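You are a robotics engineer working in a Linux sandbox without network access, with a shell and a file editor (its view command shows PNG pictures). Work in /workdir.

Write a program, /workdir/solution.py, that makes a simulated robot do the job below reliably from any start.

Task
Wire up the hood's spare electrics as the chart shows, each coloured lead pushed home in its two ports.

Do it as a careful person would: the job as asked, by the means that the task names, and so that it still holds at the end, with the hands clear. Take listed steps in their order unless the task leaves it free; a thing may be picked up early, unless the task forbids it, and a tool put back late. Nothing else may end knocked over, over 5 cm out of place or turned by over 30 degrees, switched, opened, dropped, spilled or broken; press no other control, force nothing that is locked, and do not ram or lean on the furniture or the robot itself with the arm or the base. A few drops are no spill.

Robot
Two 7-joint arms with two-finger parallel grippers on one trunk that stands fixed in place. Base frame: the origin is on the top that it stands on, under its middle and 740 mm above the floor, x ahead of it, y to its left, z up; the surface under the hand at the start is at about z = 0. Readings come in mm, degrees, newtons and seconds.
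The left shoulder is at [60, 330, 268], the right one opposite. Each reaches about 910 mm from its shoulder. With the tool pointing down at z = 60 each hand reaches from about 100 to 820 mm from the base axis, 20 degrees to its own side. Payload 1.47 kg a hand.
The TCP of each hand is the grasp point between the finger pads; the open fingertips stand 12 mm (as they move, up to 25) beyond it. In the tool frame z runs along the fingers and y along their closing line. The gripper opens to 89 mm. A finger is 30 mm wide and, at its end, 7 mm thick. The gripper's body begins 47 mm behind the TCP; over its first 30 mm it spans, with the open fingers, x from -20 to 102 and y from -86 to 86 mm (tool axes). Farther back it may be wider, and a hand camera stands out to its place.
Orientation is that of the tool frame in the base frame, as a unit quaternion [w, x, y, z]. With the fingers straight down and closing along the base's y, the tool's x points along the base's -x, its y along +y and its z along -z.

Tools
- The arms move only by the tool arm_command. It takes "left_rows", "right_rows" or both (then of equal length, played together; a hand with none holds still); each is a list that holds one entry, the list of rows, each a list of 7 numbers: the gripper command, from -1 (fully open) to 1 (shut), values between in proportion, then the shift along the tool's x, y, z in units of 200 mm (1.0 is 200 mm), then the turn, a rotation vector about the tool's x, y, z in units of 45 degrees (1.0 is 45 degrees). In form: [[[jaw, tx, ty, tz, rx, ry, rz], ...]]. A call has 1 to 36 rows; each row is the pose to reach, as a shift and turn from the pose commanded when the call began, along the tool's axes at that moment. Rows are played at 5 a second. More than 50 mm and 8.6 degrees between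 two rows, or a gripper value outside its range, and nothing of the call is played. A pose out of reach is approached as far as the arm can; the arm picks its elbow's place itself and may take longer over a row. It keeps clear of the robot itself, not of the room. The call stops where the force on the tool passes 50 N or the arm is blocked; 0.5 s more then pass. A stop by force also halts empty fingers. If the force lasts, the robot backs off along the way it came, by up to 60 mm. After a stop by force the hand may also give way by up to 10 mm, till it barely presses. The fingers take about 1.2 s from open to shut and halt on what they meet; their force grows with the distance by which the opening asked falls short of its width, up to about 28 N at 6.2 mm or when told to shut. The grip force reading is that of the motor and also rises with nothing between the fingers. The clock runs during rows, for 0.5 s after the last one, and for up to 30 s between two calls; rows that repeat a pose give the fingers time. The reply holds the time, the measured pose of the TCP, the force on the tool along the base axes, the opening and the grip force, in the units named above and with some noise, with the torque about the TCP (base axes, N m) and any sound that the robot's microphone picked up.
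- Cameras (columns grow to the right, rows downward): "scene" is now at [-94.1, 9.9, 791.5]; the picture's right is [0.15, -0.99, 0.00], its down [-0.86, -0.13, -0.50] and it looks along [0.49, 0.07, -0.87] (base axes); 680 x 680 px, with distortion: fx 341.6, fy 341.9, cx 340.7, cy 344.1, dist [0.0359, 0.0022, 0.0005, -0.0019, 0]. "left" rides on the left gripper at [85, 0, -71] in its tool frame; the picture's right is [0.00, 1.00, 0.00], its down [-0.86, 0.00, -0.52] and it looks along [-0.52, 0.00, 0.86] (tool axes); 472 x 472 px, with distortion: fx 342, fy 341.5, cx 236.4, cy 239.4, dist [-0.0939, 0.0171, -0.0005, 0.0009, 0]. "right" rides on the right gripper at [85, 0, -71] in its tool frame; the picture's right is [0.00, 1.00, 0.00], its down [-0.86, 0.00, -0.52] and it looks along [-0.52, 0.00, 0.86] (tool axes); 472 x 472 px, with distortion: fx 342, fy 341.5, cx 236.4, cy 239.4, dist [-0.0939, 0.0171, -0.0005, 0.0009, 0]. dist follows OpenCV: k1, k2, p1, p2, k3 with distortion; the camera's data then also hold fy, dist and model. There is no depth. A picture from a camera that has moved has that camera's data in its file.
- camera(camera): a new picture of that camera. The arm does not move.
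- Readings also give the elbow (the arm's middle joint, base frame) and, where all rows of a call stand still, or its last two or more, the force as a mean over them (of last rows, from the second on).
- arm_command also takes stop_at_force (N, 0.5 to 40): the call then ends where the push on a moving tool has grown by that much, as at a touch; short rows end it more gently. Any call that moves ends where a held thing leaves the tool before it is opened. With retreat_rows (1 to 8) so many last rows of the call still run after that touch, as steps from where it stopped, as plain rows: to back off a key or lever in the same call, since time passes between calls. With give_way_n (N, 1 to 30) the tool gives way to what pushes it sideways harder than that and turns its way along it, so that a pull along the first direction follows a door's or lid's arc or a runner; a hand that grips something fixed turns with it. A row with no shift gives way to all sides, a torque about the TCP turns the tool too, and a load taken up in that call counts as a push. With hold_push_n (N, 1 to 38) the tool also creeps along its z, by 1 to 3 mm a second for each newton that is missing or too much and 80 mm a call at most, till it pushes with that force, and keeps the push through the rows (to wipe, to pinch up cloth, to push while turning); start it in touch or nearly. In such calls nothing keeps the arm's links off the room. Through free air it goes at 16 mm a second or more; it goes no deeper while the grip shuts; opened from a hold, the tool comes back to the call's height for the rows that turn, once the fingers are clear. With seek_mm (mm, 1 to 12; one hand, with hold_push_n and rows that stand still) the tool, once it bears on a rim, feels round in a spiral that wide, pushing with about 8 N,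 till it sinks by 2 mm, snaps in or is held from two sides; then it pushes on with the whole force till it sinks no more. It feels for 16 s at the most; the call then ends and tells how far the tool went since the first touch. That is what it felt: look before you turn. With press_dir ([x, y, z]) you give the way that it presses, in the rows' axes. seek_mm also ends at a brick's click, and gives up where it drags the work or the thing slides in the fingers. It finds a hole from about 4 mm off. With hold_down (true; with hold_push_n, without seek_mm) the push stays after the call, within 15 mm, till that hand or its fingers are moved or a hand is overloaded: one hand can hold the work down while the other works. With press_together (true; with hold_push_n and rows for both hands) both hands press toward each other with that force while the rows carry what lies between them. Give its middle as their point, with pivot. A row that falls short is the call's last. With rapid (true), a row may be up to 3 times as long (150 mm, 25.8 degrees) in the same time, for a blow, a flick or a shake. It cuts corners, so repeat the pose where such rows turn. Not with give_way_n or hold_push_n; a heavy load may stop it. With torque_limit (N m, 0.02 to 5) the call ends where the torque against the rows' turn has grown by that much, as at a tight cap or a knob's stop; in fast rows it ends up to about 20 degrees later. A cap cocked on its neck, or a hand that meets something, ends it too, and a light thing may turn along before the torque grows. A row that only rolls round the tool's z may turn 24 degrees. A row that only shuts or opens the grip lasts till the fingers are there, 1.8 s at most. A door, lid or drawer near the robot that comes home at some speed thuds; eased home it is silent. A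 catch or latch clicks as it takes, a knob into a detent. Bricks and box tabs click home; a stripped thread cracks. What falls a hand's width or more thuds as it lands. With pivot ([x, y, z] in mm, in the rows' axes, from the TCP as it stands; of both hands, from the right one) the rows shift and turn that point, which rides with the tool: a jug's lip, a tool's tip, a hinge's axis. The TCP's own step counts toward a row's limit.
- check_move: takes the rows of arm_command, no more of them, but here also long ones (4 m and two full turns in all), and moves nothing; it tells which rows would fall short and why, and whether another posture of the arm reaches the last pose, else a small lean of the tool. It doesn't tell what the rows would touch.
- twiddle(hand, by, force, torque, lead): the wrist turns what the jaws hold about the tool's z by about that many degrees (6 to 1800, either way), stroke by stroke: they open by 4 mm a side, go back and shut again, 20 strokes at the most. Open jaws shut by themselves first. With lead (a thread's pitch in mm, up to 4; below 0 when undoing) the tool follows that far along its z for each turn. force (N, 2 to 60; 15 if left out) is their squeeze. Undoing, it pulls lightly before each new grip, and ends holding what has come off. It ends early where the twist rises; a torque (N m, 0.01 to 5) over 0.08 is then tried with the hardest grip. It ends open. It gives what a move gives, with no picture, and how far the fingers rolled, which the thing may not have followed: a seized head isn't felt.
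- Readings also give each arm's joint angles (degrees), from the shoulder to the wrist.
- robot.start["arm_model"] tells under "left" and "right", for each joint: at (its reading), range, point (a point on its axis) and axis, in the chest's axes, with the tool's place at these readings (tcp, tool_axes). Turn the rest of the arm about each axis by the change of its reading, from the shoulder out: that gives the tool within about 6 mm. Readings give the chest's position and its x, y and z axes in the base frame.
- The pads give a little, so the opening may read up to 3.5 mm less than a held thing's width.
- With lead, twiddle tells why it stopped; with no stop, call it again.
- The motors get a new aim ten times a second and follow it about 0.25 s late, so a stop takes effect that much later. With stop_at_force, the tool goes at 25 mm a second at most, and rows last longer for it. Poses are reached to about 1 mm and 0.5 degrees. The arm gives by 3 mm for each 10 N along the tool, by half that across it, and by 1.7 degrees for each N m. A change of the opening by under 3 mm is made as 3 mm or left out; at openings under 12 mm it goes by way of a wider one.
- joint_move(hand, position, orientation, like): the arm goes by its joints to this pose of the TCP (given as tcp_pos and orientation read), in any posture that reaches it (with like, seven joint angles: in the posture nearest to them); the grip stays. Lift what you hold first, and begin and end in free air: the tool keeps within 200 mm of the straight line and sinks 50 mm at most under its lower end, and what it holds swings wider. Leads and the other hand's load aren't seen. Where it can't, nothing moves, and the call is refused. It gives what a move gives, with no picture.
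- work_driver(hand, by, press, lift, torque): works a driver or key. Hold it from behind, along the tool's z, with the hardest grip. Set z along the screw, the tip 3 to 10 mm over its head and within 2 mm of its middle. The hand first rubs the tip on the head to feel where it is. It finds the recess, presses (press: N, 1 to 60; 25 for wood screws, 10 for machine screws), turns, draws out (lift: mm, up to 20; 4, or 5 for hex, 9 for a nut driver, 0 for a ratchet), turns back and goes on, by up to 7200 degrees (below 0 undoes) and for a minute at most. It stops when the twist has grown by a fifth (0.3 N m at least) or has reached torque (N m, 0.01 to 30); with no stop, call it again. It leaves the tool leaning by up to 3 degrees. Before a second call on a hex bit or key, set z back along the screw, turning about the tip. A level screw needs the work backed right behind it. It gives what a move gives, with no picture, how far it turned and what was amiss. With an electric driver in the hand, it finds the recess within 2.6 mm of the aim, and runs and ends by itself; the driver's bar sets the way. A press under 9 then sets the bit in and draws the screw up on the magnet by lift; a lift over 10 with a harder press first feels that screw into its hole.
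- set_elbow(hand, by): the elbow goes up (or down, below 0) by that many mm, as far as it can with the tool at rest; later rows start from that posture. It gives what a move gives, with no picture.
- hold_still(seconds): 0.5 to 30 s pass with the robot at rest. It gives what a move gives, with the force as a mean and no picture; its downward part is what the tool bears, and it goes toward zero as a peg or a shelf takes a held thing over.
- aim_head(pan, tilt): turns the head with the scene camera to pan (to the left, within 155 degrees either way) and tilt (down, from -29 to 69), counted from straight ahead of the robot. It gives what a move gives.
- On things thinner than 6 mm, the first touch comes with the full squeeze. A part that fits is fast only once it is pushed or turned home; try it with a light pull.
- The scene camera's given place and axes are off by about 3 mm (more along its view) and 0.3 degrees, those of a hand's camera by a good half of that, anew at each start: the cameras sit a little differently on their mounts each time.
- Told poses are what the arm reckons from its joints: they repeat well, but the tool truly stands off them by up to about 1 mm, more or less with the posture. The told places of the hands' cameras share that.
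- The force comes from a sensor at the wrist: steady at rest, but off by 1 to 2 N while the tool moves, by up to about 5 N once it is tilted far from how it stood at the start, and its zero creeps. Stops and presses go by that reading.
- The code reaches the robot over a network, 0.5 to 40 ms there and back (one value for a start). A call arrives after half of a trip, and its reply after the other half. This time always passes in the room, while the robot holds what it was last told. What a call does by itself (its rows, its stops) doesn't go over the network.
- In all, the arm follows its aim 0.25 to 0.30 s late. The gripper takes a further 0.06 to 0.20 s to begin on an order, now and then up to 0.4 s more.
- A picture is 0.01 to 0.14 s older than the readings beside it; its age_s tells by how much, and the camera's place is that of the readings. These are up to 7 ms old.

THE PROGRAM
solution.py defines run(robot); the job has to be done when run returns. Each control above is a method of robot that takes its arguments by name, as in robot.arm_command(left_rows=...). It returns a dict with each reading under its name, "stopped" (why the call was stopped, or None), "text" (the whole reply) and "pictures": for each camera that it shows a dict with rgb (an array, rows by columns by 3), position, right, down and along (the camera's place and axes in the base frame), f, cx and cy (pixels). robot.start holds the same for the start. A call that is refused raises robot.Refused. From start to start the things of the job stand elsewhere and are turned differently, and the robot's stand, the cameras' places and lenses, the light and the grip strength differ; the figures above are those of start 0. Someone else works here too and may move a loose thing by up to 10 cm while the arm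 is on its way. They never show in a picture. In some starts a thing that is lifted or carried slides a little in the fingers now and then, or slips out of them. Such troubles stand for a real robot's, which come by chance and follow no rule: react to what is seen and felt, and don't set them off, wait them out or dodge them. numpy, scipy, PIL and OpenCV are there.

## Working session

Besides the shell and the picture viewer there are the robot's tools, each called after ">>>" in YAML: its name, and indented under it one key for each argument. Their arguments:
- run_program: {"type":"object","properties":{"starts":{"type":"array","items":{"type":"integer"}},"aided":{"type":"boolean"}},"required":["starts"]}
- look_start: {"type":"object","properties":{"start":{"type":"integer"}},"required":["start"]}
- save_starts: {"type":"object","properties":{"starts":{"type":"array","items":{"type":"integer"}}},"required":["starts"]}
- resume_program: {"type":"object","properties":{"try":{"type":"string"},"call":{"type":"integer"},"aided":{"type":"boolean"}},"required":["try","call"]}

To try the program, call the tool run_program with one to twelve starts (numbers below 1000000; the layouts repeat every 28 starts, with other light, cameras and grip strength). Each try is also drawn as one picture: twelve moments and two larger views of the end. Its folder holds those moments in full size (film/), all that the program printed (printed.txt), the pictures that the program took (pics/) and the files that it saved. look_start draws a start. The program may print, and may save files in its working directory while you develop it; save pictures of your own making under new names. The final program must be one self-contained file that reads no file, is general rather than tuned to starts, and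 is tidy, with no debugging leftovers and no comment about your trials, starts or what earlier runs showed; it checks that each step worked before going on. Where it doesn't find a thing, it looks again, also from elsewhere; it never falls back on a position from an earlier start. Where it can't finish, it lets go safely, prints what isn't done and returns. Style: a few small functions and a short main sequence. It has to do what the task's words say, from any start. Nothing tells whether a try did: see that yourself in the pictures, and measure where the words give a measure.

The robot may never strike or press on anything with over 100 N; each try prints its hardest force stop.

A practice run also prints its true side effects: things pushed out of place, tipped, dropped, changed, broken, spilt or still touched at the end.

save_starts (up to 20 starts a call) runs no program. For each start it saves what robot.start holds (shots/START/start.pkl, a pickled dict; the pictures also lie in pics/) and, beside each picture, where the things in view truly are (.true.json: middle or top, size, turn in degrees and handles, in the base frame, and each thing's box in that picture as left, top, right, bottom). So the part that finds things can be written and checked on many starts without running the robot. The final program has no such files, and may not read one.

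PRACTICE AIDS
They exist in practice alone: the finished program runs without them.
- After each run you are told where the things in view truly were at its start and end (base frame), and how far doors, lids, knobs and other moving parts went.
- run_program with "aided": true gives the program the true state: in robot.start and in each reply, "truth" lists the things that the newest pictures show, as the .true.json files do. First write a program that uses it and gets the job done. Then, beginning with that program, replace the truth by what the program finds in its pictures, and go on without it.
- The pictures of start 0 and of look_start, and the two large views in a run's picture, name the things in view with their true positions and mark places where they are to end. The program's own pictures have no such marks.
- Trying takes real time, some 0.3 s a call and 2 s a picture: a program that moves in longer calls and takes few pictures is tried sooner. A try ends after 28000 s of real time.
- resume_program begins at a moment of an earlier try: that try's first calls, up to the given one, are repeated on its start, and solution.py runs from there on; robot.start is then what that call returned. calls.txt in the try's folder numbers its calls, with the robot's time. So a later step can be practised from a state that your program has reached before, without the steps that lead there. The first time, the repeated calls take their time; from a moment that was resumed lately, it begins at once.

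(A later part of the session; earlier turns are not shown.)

>>> run_program:
  starts: [488,489,490,491,492,493,494,495,496,497,498,499]

```text
start 488: the program ran to its end; ended at 1982 s after 1057 calls; force stops 0; side effects: none; picture: runs/038_start488/film.png
truly, at the start (base frame, mm): green lead middle [286.0, 274.0, 4.0]; green plug middle [390.0, 320.0, 6.0], turned 106.0 degrees; green plug middle [397.0, 286.0, 6.0], turned 105.0 degrees; purple lead middle [243.0, 250.0, 3.0]; purple plug middle [355.0, 228.0, 6.0], turned 71.0 degrees; purple plug middle [341.0, 194.0, 6.0], turned 72.0 degrees; brown lead middle [270.0, 80.0, 2.0]; brown plug middle [376.0, 119.0, 6.0], turned 101.0 degrees; brown plug middle [383.0, 84.0, 6.0], turned 101.0 degrees; pink lead middle [235.0, 39.0, 4.0]; pink plug middle [352.0, 37.0, 6.0], turned 89.0 degrees; pink plug middle [337.0, 4.0, 6.0], turned 80.0 degrees; blue lead middle [249.0, -39.0, 2.0]; blue plug middle [361.0, -32.0, 6.0], turned 83.0 degrees; blue plug middle [358.0, -67.0, 6.0], turned 82.0 degrees; red lead middle [232.0, -129.0, 2.0]
truly, at the end (base frame, mm): green lead middle [397.0, 73.0, 33.0]; green plug middle [454.0, 210.0, 42.0], turned 90.0 degrees; green plug middle [454.0, -45.0, 42.0], turned 90.0 degrees; purple lead middle [385.0, 29.0, 30.0]; purple plug middle [454.0, -75.0, 42.0], turned 90.0 degrees; purple plug middle [454.0, 145.0, 42.0], turned 90.0 degrees; brown lead middle [371.0, 144.0, 20.0]; brown plug middle [454.0, 270.0, 42.0], turned 90.0 degrees; brown plug middle [454.0, 15.0, 42.0], turned 90.0 degrees; pink lead middle [353.0, 40.0, 20.0]; pink plug middle [454.0, 115.0, 42.0], turned 90.0 degrees; pink plug middle [454.0,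 -15.0, 42.0], turned 90.0 degrees; blue lead middle [382.0, 146.0, 27.0]; blue plug middle [454.0, 45.0, 42.0], turned 90.0 degrees; blue plug middle [454.0, 240.0, 42.0], turned 90.0 degrees; red lead middle [351.0, -270.0, 35.0]
All leads are wired and checked.

start 489: the program ran to its end; ended at 1989 s after 1045 calls; force stops 0; side effects: none; picture: runs/038_start489/film.png
truly, at the start (base frame, mm): green lead middle [297.0, 254.0, 2.0]; green plug middle [389.0, 319.0, 6.0], turned 116.0 degrees; green plug middle [405.0, 287.0, 6.0], turned 116.0 degrees; purple lead middle [278.0, 117.0, 5.0]; purple plug middle [354.0, 201.0, 6.0], turned 128.0 degrees; purple plug middle [376.0, 173.0, 6.0], turned 129.0 degrees; brown lead middle [228.0, 128.0, 5.0]; brown plug middle [340.0, 124.0, 7.0], turned 77.0 degrees; brown plug middle [331.0, 70.0, 7.0], turned 69.0 degrees; pink lead middle [308.0, 94.0, 4.0]; pink plug middle [414.0, 59.0, 6.0], turned 59.0 degrees; pink plug middle [400.0, 25.0, 6.0], turned 62.0 degrees; blue lead middle [310.0, -19.0, 2.0]; blue plug middle [422.0, -24.0, 6.0], turned 78.0 degrees; blue plug middle [415.0, -60.0, 6.0], turned 78.0 degrees; red lead middle [248.0, -112.0, 2.0]
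truly, at the end (base frame, mm): green lead middle [380.0, 85.0, 33.0]; green plug middle [454.0, -45.0, 42.0], turned 89.0 degrees; green plug middle [454.0, 210.0, 42.0], turned 90.0 degrees; purple lead middle [359.0, 35.0, 24.0]; purple plug middle [454.0, 145.0, 42.0], turned 90.0 degrees; purple plug middle [454.0, -75.0, 42.0], turned 90.0 degrees; brown lead middle [371.0, 133.0, 41.0]; brown plug middle [454.0, 15.0, 42.0], turned 90.0 degrees; brown plug middle [454.0, 270.0, 42.0], turned 90.0 degrees; pink lead middle [350.0, 48.0, 18.0]; pink plug middle [454.0, 115.0, 42.0], turned 90.0 degrees; pink plug middle [454.0, -15.0, 42.0], turned 90.0 degrees; blue lead middle [377.0, 121.0, 28.0]; blue plug middle [454.0, 45.0, 42.0], turned -89.0 degrees; blue plug middle [454.0, 240.0, 42.0], turned 90.0 degrees; red lead middle [352.0, -278.0, 23.0]
All leads are wired and checked.

start 490: the program ran to its end; ended at 1408 s after 810 calls; force stops 0; side effects: none; picture: runs/038_start490/film.png
truly, at the start (base frame, mm): green lead middle [292.0, 356.0, 2.0]; green plug middle [401.0, 325.0, 6.0], turned 65.0 degrees; green plug middle [386.0, 293.0, 6.0], turned 65.0 degrees; purple lead middle [202.0, 163.0, 2.0]; purple plug middle [312.0, 189.0, 6.0], turned 95.0 degrees; purple plug middle [315.0, 154.0, 6.0], turned 95.0 degrees; brown lead middle [265.0, 111.0, 2.0]; brown plug middle [378.0, 123.0, 6.0], turned 87.0 degrees; brown plug middle [376.0, 87.0, 6.0], turned 87.0 degrees; pink lead middle [244.0, 5.0, 4.0]; pink plug middle [349.0, 47.0, 6.0], turned 103.0 degrees; pink plug middle [356.0, 12.0, 6.0], turned 101.0 degrees; blue lead middle [288.0, -28.0, 2.0]; blue plug middle [401.0, -32.0, 6.0],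 turned 79.0 degrees; blue plug middle [393.0, -67.0, 6.0], turned 79.0 degrees; red lead middle [276.0, -133.0, 2.0]
truly, at the end (base frame, mm): green lead middle [379.0, 82.0, 33.0]; green plug middle [454.0, -45.0, 42.0], turned 90.0 degrees; green plug middle [454.0, 210.0, 42.0], turned 90.0 degrees; purple lead middle [376.0, 35.0, 31.0]; purple plug middle [454.0, -75.0, 42.0], turned 90.0 degrees; purple plug middle [454.0, 145.0, 42.0], turned 90.0 degrees; brown lead middle [369.0, 142.0, 21.0]; brown plug middle [454.0, 270.0, 42.0], turned 90.0 degrees; brown plug middle [454.0, 15.0, 42.0], turned 90.0 degrees; pink lead middle [360.0, 52.0, 23.0]; pink plug middle [454.0, 115.0, 42.0], turned -90.0 degrees; pink plug middle [454.0, -15.0, 42.0], turned -90.0 degrees; blue lead middle [372.0, 142.0, 23.0]; blue plug middle [454.0, 45.0, 42.0], turned 90.0 degrees; blue plug middle [454.0, 240.0, 42.0], turned 90.0 degrees; red lead middle [365.0, -252.0, 30.0]
All leads are wired and checked.

start 491: the program ran to its end; ended at 1456 s after 846 calls; force stops 0; side effects: none; picture: runs/038_start491/film.png
truly, at the start (base frame, mm): green lead middle [232.0, 305.0, 2.0]; green plug middle [343.0, 284.0, 6.0], turned 70.0 degrees; green plug middle [331.0, 250.0, 6.0], turned 70.0 degrees; purple lead middle [154.0, 78.0, 2.0]; purple plug middle [263.0, 109.0, 6.0], turned 97.0 degrees; purple plug middle [267.0, 74.0, 6.0], turned 97.0 degrees; brown lead middle [303.0, 152.0, 2.0]; brown plug middle [411.0, 188.0, 6.0], turned 99.0 degrees; brown plug middle [417.0, 153.0, 6.0], turned 99.0 degrees; pink lead middle [277.0, 55.0, 2.0]; pink plug middle [390.0, 59.0, 6.0], turned 56.0 degrees; pink plug middle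 [370.0, 30.0, 6.0], turned 56.0 degrees; blue lead middle [306.0, -40.0, 2.0]; blue plug middle [419.0, -35.0, 6.0], turned 84.0 degrees; blue plug middle [415.0, -71.0, 6.0], turned 84.0 degrees; red lead middle [230.0, -132.0, 2.0]
truly, at the end (base frame, mm): green lead middle [373.0, 85.0, 32.0]; green plug middle [454.0, -45.0, 42.0], turned 90.0 degrees; green plug middle [454.0, 210.0, 42.0], turned 90.0 degrees; purple lead middle [360.0, 36.0, 25.0]; purple plug middle [454.0, 145.0, 42.0], turned 90.0 degrees; purple plug middle [454.0, -75.0, 42.0], turned 90.0 degrees; brown lead middle [369.0, 143.0, 23.0]; brown plug middle [454.0, 270.0, 42.0], turned 90.0 degrees; brown plug middle [454.0, 15.0, 42.0], turned 90.0 degrees; pink lead middle [355.0, 29.0, 19.0]; pink plug middle [454.0, 115.0, 42.0], turned 90.0 degrees; pink plug middle [454.0, -15.0, 42.0], turned 90.0 degrees; blue lead middle [369.0, 130.0, 32.0]; blue plug middle [454.0, 45.0, 42.0], turned -90.0 degrees; blue plug middle [454.0, 240.0, 42.0], turned 90.0 degrees; red lead middle [363.0, -274.0, 27.0]
All leads are wired and checked.

start 492: the program ran to its end; ended at 1535 s after 869 calls; force stops 0; side effects: none; picture: runs/038_start492/film.png
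truly, at the start (base frame, mm): green lead middle [280.0, 348.0, 2.0]; green plug middle [386.0, 311.0, 6.0], turned 61.0 degrees; green plug middle [369.0, 279.0, 6.0], turned 61.0 degrees; purple lead middle [293.0, 225.0, 2.0]; purple plug middle [406.0, 223.0, 6.0], turned 80.0 degrees; purple plug middle [399.0, 188.0, 6.0], turned 80.0 degrees; brown lead middle [286.0, 61.0, 3.0]; brown plug middle [376.0, 129.0, 6.0], turned 116.0 degrees; brown plug middle [394.0, 97.0, 6.0], turned 118.0 degrees; pink lead middle [266.0, 37.0, 5.0]; pink plug middle [380.0, 39.0, 6.0], turned 81.0 degrees; pink plug middle [371.0, 2.0, 6.0], turned 87.0 degrees; blue lead middle [304.0, -53.0, 2.0]; blue plug middle [415.0, -35.0, 6.0], turned 90.0 degrees; blue plug middle [415.0, -71.0, 6.0], turned 90.0 degrees; red lead middle [226.0, -156.0, 2.0]
truly, at the end (base frame, mm): green lead middle [382.0, 82.0, 35.0]; green plug middle [454.0, -45.0, 42.0], turned 90.0 degrees; green plug middle [454.0, 210.0, 42.0], turned 90.0 degrees; purple lead middle [366.0, 35.0, 29.0]; purple plug middle [454.0, -75.0, 42.0], turned 84.0 degrees; purple plug middle [454.0, 145.0, 42.0], turned -89.0 degrees; brown lead middle [373.0, 130.0, 28.0]; brown plug middle [454.0, 270.0, 42.0], turned 90.0 degrees; brown plug middle [454.0, 15.0, 42.0], turned 90.0 degrees; pink lead middle [411.0, 39.0, 32.0]; pink plug middle [454.0, -15.0, 42.0], turned 90.0 degrees; pink plug middle [454.0, 115.0, 42.0], turned -90.0 degrees; blue lead middle [373.0, 142.0, 23.0]; blue plug middle [454.0, 45.0, 42.0], turned 90.0 degrees; blue plug middle [454.0, 240.0, 42.0], turned 90.0 degrees; red lead middle [362.0, -274.0, 26.0]
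All leads are wired and checked.

start 493: the program ran to its end; ended at 1309 s after 760 calls; force stops 0; side effects: none; picture: runs/038_start493/film.png
truly, at the start (base frame, mm): green lead middle [209.0, 245.0, 2.0]; green plug middle [310.0, 297.0, 6.0], turned 108.0 degrees; green plug middle [321.0, 263.0, 6.0], turned 108.0 degrees; purple lead middle [259.0, 148.0, 2.0]; purple plug middle [358.0, 202.0, 6.0], turned 110.0 degrees; purple plug middle [370.0, 169.0, 6.0], turned 110.0 degrees; brown lead middle [229.0, 87.0, 2.0]; brown plug middle [335.0, 125.0, 6.0], turned 101.0 degrees; brown plug middle [342.0, 90.0, 6.0], turned 101.0 degrees; pink lead middle [210.0, -12.0, 4.0]; pink plug middle [321.0, -6.0, 6.0], turned 89.0 degrees; pink plug middle [319.0, -42.0, 6.0], turned 86.0 degrees; blue lead middle [297.0, -7.0, 2.0]; blue plug middle [407.0, 13.0, 6.0], turned 90.0 degrees; blue plug middle [410.0, -23.0, 6.0], turned 92.0 degrees; red lead middle [249.0, -132.0, 2.0]
truly, at the end (base frame, mm): green lead middle [376.0, 82.0, 36.0]; green plug middle [454.0, -45.0, 42.0], turned 90.0 degrees; green plug middle [454.0, 210.0, 42.0], turned 90.0 degrees; purple lead middle [386.0, 44.0, 27.0]; purple plug middle [454.0, -75.0, 42.0], turned 89.0 degrees; purple plug middle [454.0, 145.0, 42.0], turned 90.0 degrees; brown lead middle [369.0, 144.0, 21.0]; brown plug middle [454.0, 270.0, 42.0], turned 90.0 degrees; brown plug middle [454.0, 15.0, 42.0], turned 90.0 degrees; pink lead middle [350.0, 44.0, 24.0]; pink plug middle [454.0, -15.0, 42.0], turned -90.0 degrees; pink plug middle [454.0, 115.0, 42.0], turned 90.0 degrees; blue lead middle [382.0, 121.0, 24.0]; blue plug middle [454.0, 45.0, 42.0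], turned 90.0 degrees; blue plug middle [454.0, 240.0, 42.0], turned 90.0 degrees; red lead middle [363.0, -276.0, 25.0]
All leads are wired and checked.

start 494: the program ran to its end; ended at 1678 s after 968 calls; force stops 0; side effects: none; picture: runs/038_start494/film.png
truly, at the start (base frame, mm): green lead middle [286.0, 227.0, 2.0]; green plug middle [397.0, 203.0, 6.0], turned 69.0 degrees; green plug middle [384.0, 170.0, 6.0], turned 69.0 degrees; purple lead middle [296.0, 134.0, 2.0]; purple plug middle [408.0, 122.0, 6.0], turned 75.0 degrees; purple plug middle [399.0, 87.0, 6.0], turned 75.0 degrees; brown lead middle [207.0, 32.0, 2.0]; brown plug middle [321.0, 33.0, 6.0], turned 81.0 degrees; brown plug middle [315.0, -2.0, 6.0], turned 81.0 degrees; pink lead middle [281.0, -42.0, 2.0]; pink plug middle [394.0, -36.0, 6.0], turned 84.0 degrees; pink plug middle [390.0, -72.0, 6.0], turned 84.0 degrees; blue lead middle [261.0, -148.0, 2.0]; blue plug middle [372.0, -131.0, 6.0], turned 90.0 degrees; blue plug middle [372.0, -167.0, 6.0], turned 90.0 degrees; red lead middle [274.0, -223.0, 2.0]
truly, at the end (base frame, mm): green lead middle [381.0, -18.0, 28.0]; green plug middle [454.0, -145.0, 42.0], turned 90.0 degrees; green plug middle [454.0, 110.0, 42.0], turned 90.0 degrees; purple lead middle [376.0, -65.0, 25.0]; purple plug middle [454.0, -175.0, 42.0], turned 90.0 degrees; purple plug middle [454.0, 45.0, 42.0], turned 90.0 degrees; brown lead middle [369.0, 42.0, 22.0]; brown plug middle [454.0, 170.0, 42.0], turned 90.0 degrees; brown plug middle [454.0, -85.0, 42.0], turned 90.0 degrees; pink lead middle [350.0, -54.0, 18.0]; pink plug middle [454.0, 15.0, 42.0], turned 90.0 degrees; pink plug middle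 [454.0, -115.0, 42.0], turned 90.0 degrees; blue lead middle [371.0, 42.0, 25.0]; blue plug middle [454.0, -55.0, 42.0], turned 90.0 degrees; blue plug middle [454.0, 140.0, 42.0], turned 90.0 degrees; red lead middle [374.0, -388.0, 27.0]
All leads are wired and checked.

start 495: the program ran to its end; ended at 1514 s after 852 calls; force stops 0; side effects: none; picture: runs/038_start495/film.png
truly, at the start (base frame, mm): green lead middle [268.0, 315.0, 2.0]; green plug middle [376.0, 279.0, 6.0], turned 63.0 degrees; green plug middle [359.0, 247.0, 6.0], turned 63.0 degrees; purple lead middle [289.0, 140.0, 2.0]; purple plug middle [400.0, 161.0, 6.0], turned 92.0 degrees; purple plug middle [401.0, 125.0, 6.0], turned 92.0 degrees; brown lead middle [313.0, 77.0, 2.0]; brown plug middle [425.0, 87.0, 6.0], turned 86.0 degrees; brown plug middle [423.0, 51.0, 6.0], turned 86.0 degrees; pink lead middle [229.0, 8.0, 2.0]; pink plug middle [342.0, 8.0, 6.0], turned 81.0 degrees; pink plug middle [337.0, -27.0, 6.0], turned 81.0 degrees; blue lead middle [299.0, -52.0, 2.0]; blue plug middle [411.0, -44.0, 6.0], turned 85.0 degrees; blue plug middle [408.0, -80.0, 6.0], turned 85.0 degrees; red lead middle [260.0, -156.0, 2.0]
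truly, at the end (base frame, mm): green lead middle [379.0, 32.0, 35.0]; green plug middle [454.0, -95.0, 42.0], turned 90.0 degrees; green plug middle [454.0, 160.0, 42.0], turned 90.0 degrees; purple lead middle [361.0, -19.0, 22.0]; purple plug middle [454.0, 95.0, 42.0], turned 90.0 degrees; purple plug middle [454.0, -125.0, 42.0], turned 90.0 degrees; brown lead middle [372.0, 90.0, 23.0]; brown plug middle [454.0, 220.0, 42.0], turned 90.0 degrees; brown plug middle [454.0, -35.0, 42.0], turned 90.0 degrees; pink lead middle [351.0, -3.0, 24.0]; pink plug middle [454.0, -65.0, 42.0], turned -89.0 degrees; pink plug middle [454.0, 65.0, 42.0], turned 90.0 degrees; blue lead middle [367.0, 87.0, 23.0]; blue plug middle [454.0, -5.0, 42.0], turned 90.0 degrees; blue plug middle [454.0, 190.0, 42.0], turned 90.0 degrees; red lead middle [364.0, -325.0, 26.0]
All leads are wired and checked.

start 496: the program ran to its end; ended at 1609 s after 880 calls; force stops 0; side effects: none; picture: runs/038_start496/film.png
truly, at the start (base frame, mm): green lead middle [220.0, 213.0, 2.0]; green plug middle [325.0, 256.0, 6.0], turned 103.0 degrees; green plug middle [333.0, 221.0, 6.0], turned 103.0 degrees; purple lead middle [300.0, 149.0, 2.0]; purple plug middle [412.0, 161.0, 6.0], turned 87.0 degrees; purple plug middle [411.0, 125.0, 6.0], turned 87.0 degrees; brown lead middle [251.0, 76.0, 2.0]; brown plug middle [364.0, 74.0, 6.0], turned 80.0 degrees; brown plug middle [358.0, 38.0, 6.0], turned 80.0 degrees; pink lead middle [305.0, -8.0, 2.0]; pink plug middle [417.0, 2.0, 6.0], turned 86.0 degrees; pink plug middle [415.0, -34.0, 6.0], turned 86.0 degrees; blue lead middle [305.0, -66.0, 2.0]; blue plug middle [417.0, -81.0, 6.0], turned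 73.0 degrees; blue plug middle [407.0, -116.0, 6.0], turned 73.0 degrees; red lead middle [266.0, -171.0, 2.0]
truly, at the end (base frame, mm): green lead middle [373.0, 36.0, 34.0]; green plug middle [454.0, -95.0, 42.0], turned 90.0 degrees; green plug middle [454.0, 160.0, 42.0], turned 90.0 degrees; purple lead middle [359.0, -15.0, 23.0]; purple plug middle [454.0, 95.0, 42.0], turned 90.0 degrees; purple plug middle [454.0, -125.0, 42.0], turned 90.0 degrees; brown lead middle [368.0, 93.0, 20.0]; brown plug middle [454.0, 220.0, 42.0], turned 90.0 degrees; brown plug middle [454.0, -35.0, 42.0], turned 90.0 degrees; pink lead middle [350.0, 1.0, 18.0]; pink plug middle [454.0, 65.0, 42.0], turned 90.0 degrees; pink plug middle [454.0, -65.0, 42.0], turned 90.0 degrees; blue lead middle [366.0, 83.0, 34.0]; blue plug middle [454.0, -5.0, 42.0], turned -90.0 degrees; blue plug middle [454.0, 190.0, 42.0], turned 90.0 degrees; red lead middle [363.0, -325.0, 23.0]
All leads are wired and checked.

start 497: the program ran to its end; ended at 1658 s after 906 calls; force stops 0; side effects: none; picture: runs/038_start497/film.png
truly, at the start (base frame, mm): green lead middle [268.0, 369.0, 2.0]; green plug middle [381.0, 357.0, 6.0], turned 75.0 degrees; green plug middle [371.0, 322.0, 6.0], turned 75.0 degrees; purple lead middle [271.0, 288.0, 2.0]; purple plug middle [383.0, 269.0, 6.0], turned 71.0 degrees; purple plug middle [371.0, 235.0, 6.0], turned 71.0 degrees; brown lead middle [217.0, 115.0, 2.0]; brown plug middle [314.0, 173.0, 6.0], turned 112.0 degrees; brown plug middle [327.0, 139.0, 6.0], turned 112.0 degrees; pink lead middle [299.0, 158.0, 6.0]; pink plug middle [411.0, 150.0, 6.0], turned 75.0 degrees; pink plug middle [401.0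, 115.0, 6.0], turned 75.0 degrees; blue lead middle [300.0, 76.0, 2.0]; blue plug middle [414.0, 63.0, 6.0], turned 54.0 degrees; blue plug middle [393.0, 34.0, 6.0], turned 54.0 degrees; red lead middle [283.0, -101.0, 2.0]
truly, at the end (base frame, mm): green lead middle [378.0, 133.0, 36.0]; green plug middle [454.0, 5.0, 42.0], turned 90.0 degrees; green plug middle [454.0, 260.0, 42.0], turned 90.0 degrees; purple lead middle [370.0, 88.0, 27.0]; purple plug middle [454.0, -25.0, 42.0], turned 90.0 degrees; purple plug middle [454.0, 195.0, 42.0], turned 90.0 degrees; brown lead middle [369.0, 194.0, 25.0]; brown plug middle [454.0, 65.0, 42.0], turned 90.0 degrees; brown plug middle [454.0, 320.0, 42.0], turned 90.0 degrees; pink lead middle [354.0, 77.0, 20.0]; pink plug middle [454.0, 165.0, 42.0], turned 90.0 degrees; pink plug middle [454.0, 35.0, 42.0], turned 90.0 degrees; blue lead middle [359.0, 183.0, 19.0]; blue plug middle [454.0, 290.0, 42.0], turned 90.0 degrees; blue plug middle [454.0, 95.0, 42.0], turned 90.0 degrees; red lead middle [357.0, -210.0, 28.0]
All leads are wired and checked.

start 498: the program ran to its end; ended at 1968 s after 1049 calls; force stops 0; side effects: none; picture: runs/038_start498/film.png
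truly, at the start (base frame, mm): green lead middle [259.0, 377.0, 3.0]; green plug middle [366.0, 423.0, 6.0], turned 110.0 degrees; green plug middle [369.0, 386.0, 6.0], turned 102.0 degrees; purple lead middle [238.0, 345.0, 3.0]; purple plug middle [344.0, 321.0, 6.0], turned 66.0 degrees; purple plug middle [338.0, 286.0, 6.0], turned 68.0 degrees; brown lead middle [299.0, 241.0, 2.0]; brown plug middle [409.0, 270.0, 6.0], turned 95.0 degrees; brown plug middle [412.0, 234.0, 6.0], turned 95.0 degrees; pink lead middle [281.0, 176.0, 2.0]; pink plug middle [393.0, 163.0, 6.0], turned 74.0 degrees; pink plug middle [383.0, 128.0, 6.0], turned 74.0 degrees; blue lead middle [283.0, 93.0, 2.0]; blue plug middle [395.0, 84.0, 6.0], turned 76.0 degrees; blue plug middle [387.0, 49.0, 6.0], turned 76.0 degrees; red lead middle [244.0, -40.0, 3.0]
truly, at the end (base frame, mm): green lead middle [383.0, 184.0, 37.0]; green plug middle [454.0, 310.0, 42.0], turned -90.0 degrees; green plug middle [454.0, 55.0, 42.0], turned -92.0 degrees; purple lead middle [375.0, 135.0, 29.0]; purple plug middle [454.0, 25.0, 42.0], turned 90.0 degrees; purple plug middle [454.0, 245.0, 42.0], turned 90.0 degrees; brown lead middle [368.0, 241.0, 24.0]; brown plug middle [454.0, 370.0, 42.0], turned 90.0 degrees; brown plug middle [454.0, 115.0, 42.0], turned 90.0 degrees; pink lead middle [351.0, 149.0, 17.0]; pink plug middle [454.0, 215.0, 42.0], turned 90.0 degrees; pink plug middle [454.0, 85.0, 42.0], turned 90.0 degrees; blue lead middle [358.0, 240.0, 23.0]; blue plug middle [454.0, 145.0, 42.0], turned -89.0 degrees; blue plug middle [454.0, 340.0, 42.0], turned 90.0 degrees; red lead middle [358.0, -148.0, 34.0]
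All leads are wired and checked.

start 499: the program ran to its end; ended at 1703 s after 923 calls; force stops 0; side effects: none; picture: runs/038_start499/film.png
truly, at the start (base frame, mm): green lead middle [241.0, 202.0, 2.0]; green plug middle [351.0, 229.0, 6.0], turned 95.0 degrees; green plug middle [354.0, 193.0, 6.0], turned 95.0 degrees; purple lead middle [233.0, 135.0, 2.0]; purple plug middle [345.0, 149.0, 6.0], turned 88.0 degrees; purple plug middle [344.0, 113.0, 6.0], turned 88.0 degrees; brown lead middle [306.0, 105.0, 3.0]; brown plug middle [418.0, 104.0, 6.0], turned 80.0 degrees; brown plug middle [412.0, 68.0, 6.0], turned 80.0 degrees; pink lead middle [311.0, 22.0, 2.0]; pink plug middle [424.0, 15.0, 6.0], turned 78.0 degrees; pink plug middle [416.0, -20.0, 6.0], turned 78.0 degrees; blue lead middle [306.0, -59.0, 2.0]; blue plug middle [419.0, -65.0, 6.0], turned 78.0 degrees; blue plug middle [411.0, -100.0, 6.0], turned 78.0 degrees; red lead middle [233.0, -152.0, 2.0]
truly, at the end (base frame, mm): green lead middle [375.0, 34.0, 34.0]; green plug middle [454.0, -95.0, 42.0], turned 90.0 degrees; green plug middle [454.0, 160.0, 42.0], turned 90.0 degrees; purple lead middle [361.0, -11.0, 26.0]; purple plug middle [454.0, -125.0, 42.0], turned 89.0 degrees; purple plug middle [454.0, 95.0, 42.0], turned -90.0 degrees; brown lead middle [369.0, 87.0, 22.0]; brown plug middle [454.0, 220.0, 42.0], turned 90.0 degrees; brown plug middle [454.0, -35.0, 42.0], turned 89.0 degrees; pink lead middle [350.0, 0.0, 18.0]; pink plug middle [454.0, 65.0, 42.0], turned 90.0 degrees; pink plug middle [454.0, -65.0, 42.0], turned 89.0 degrees; blue lead middle [360.0, 87.0, 23.0]; blue plug middle [454.0, -5.0, 42.0], turned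 -89.0 degrees; blue plug middle [454.0, 190.0, 42.0], turned 90.0 degrees; red lead middle [363.0, -326.0, 25.0]
All leads are wired and checked.
```

```bash
cd /workdir && python ver.py 038_ && ls v/ver*.png && grep -il "thud\|left the tool\|slipped" runs/038_*/calls.txt runs/038_*/printed.txt | head
```

```text
v/ver0.png
v/ver1.png
```

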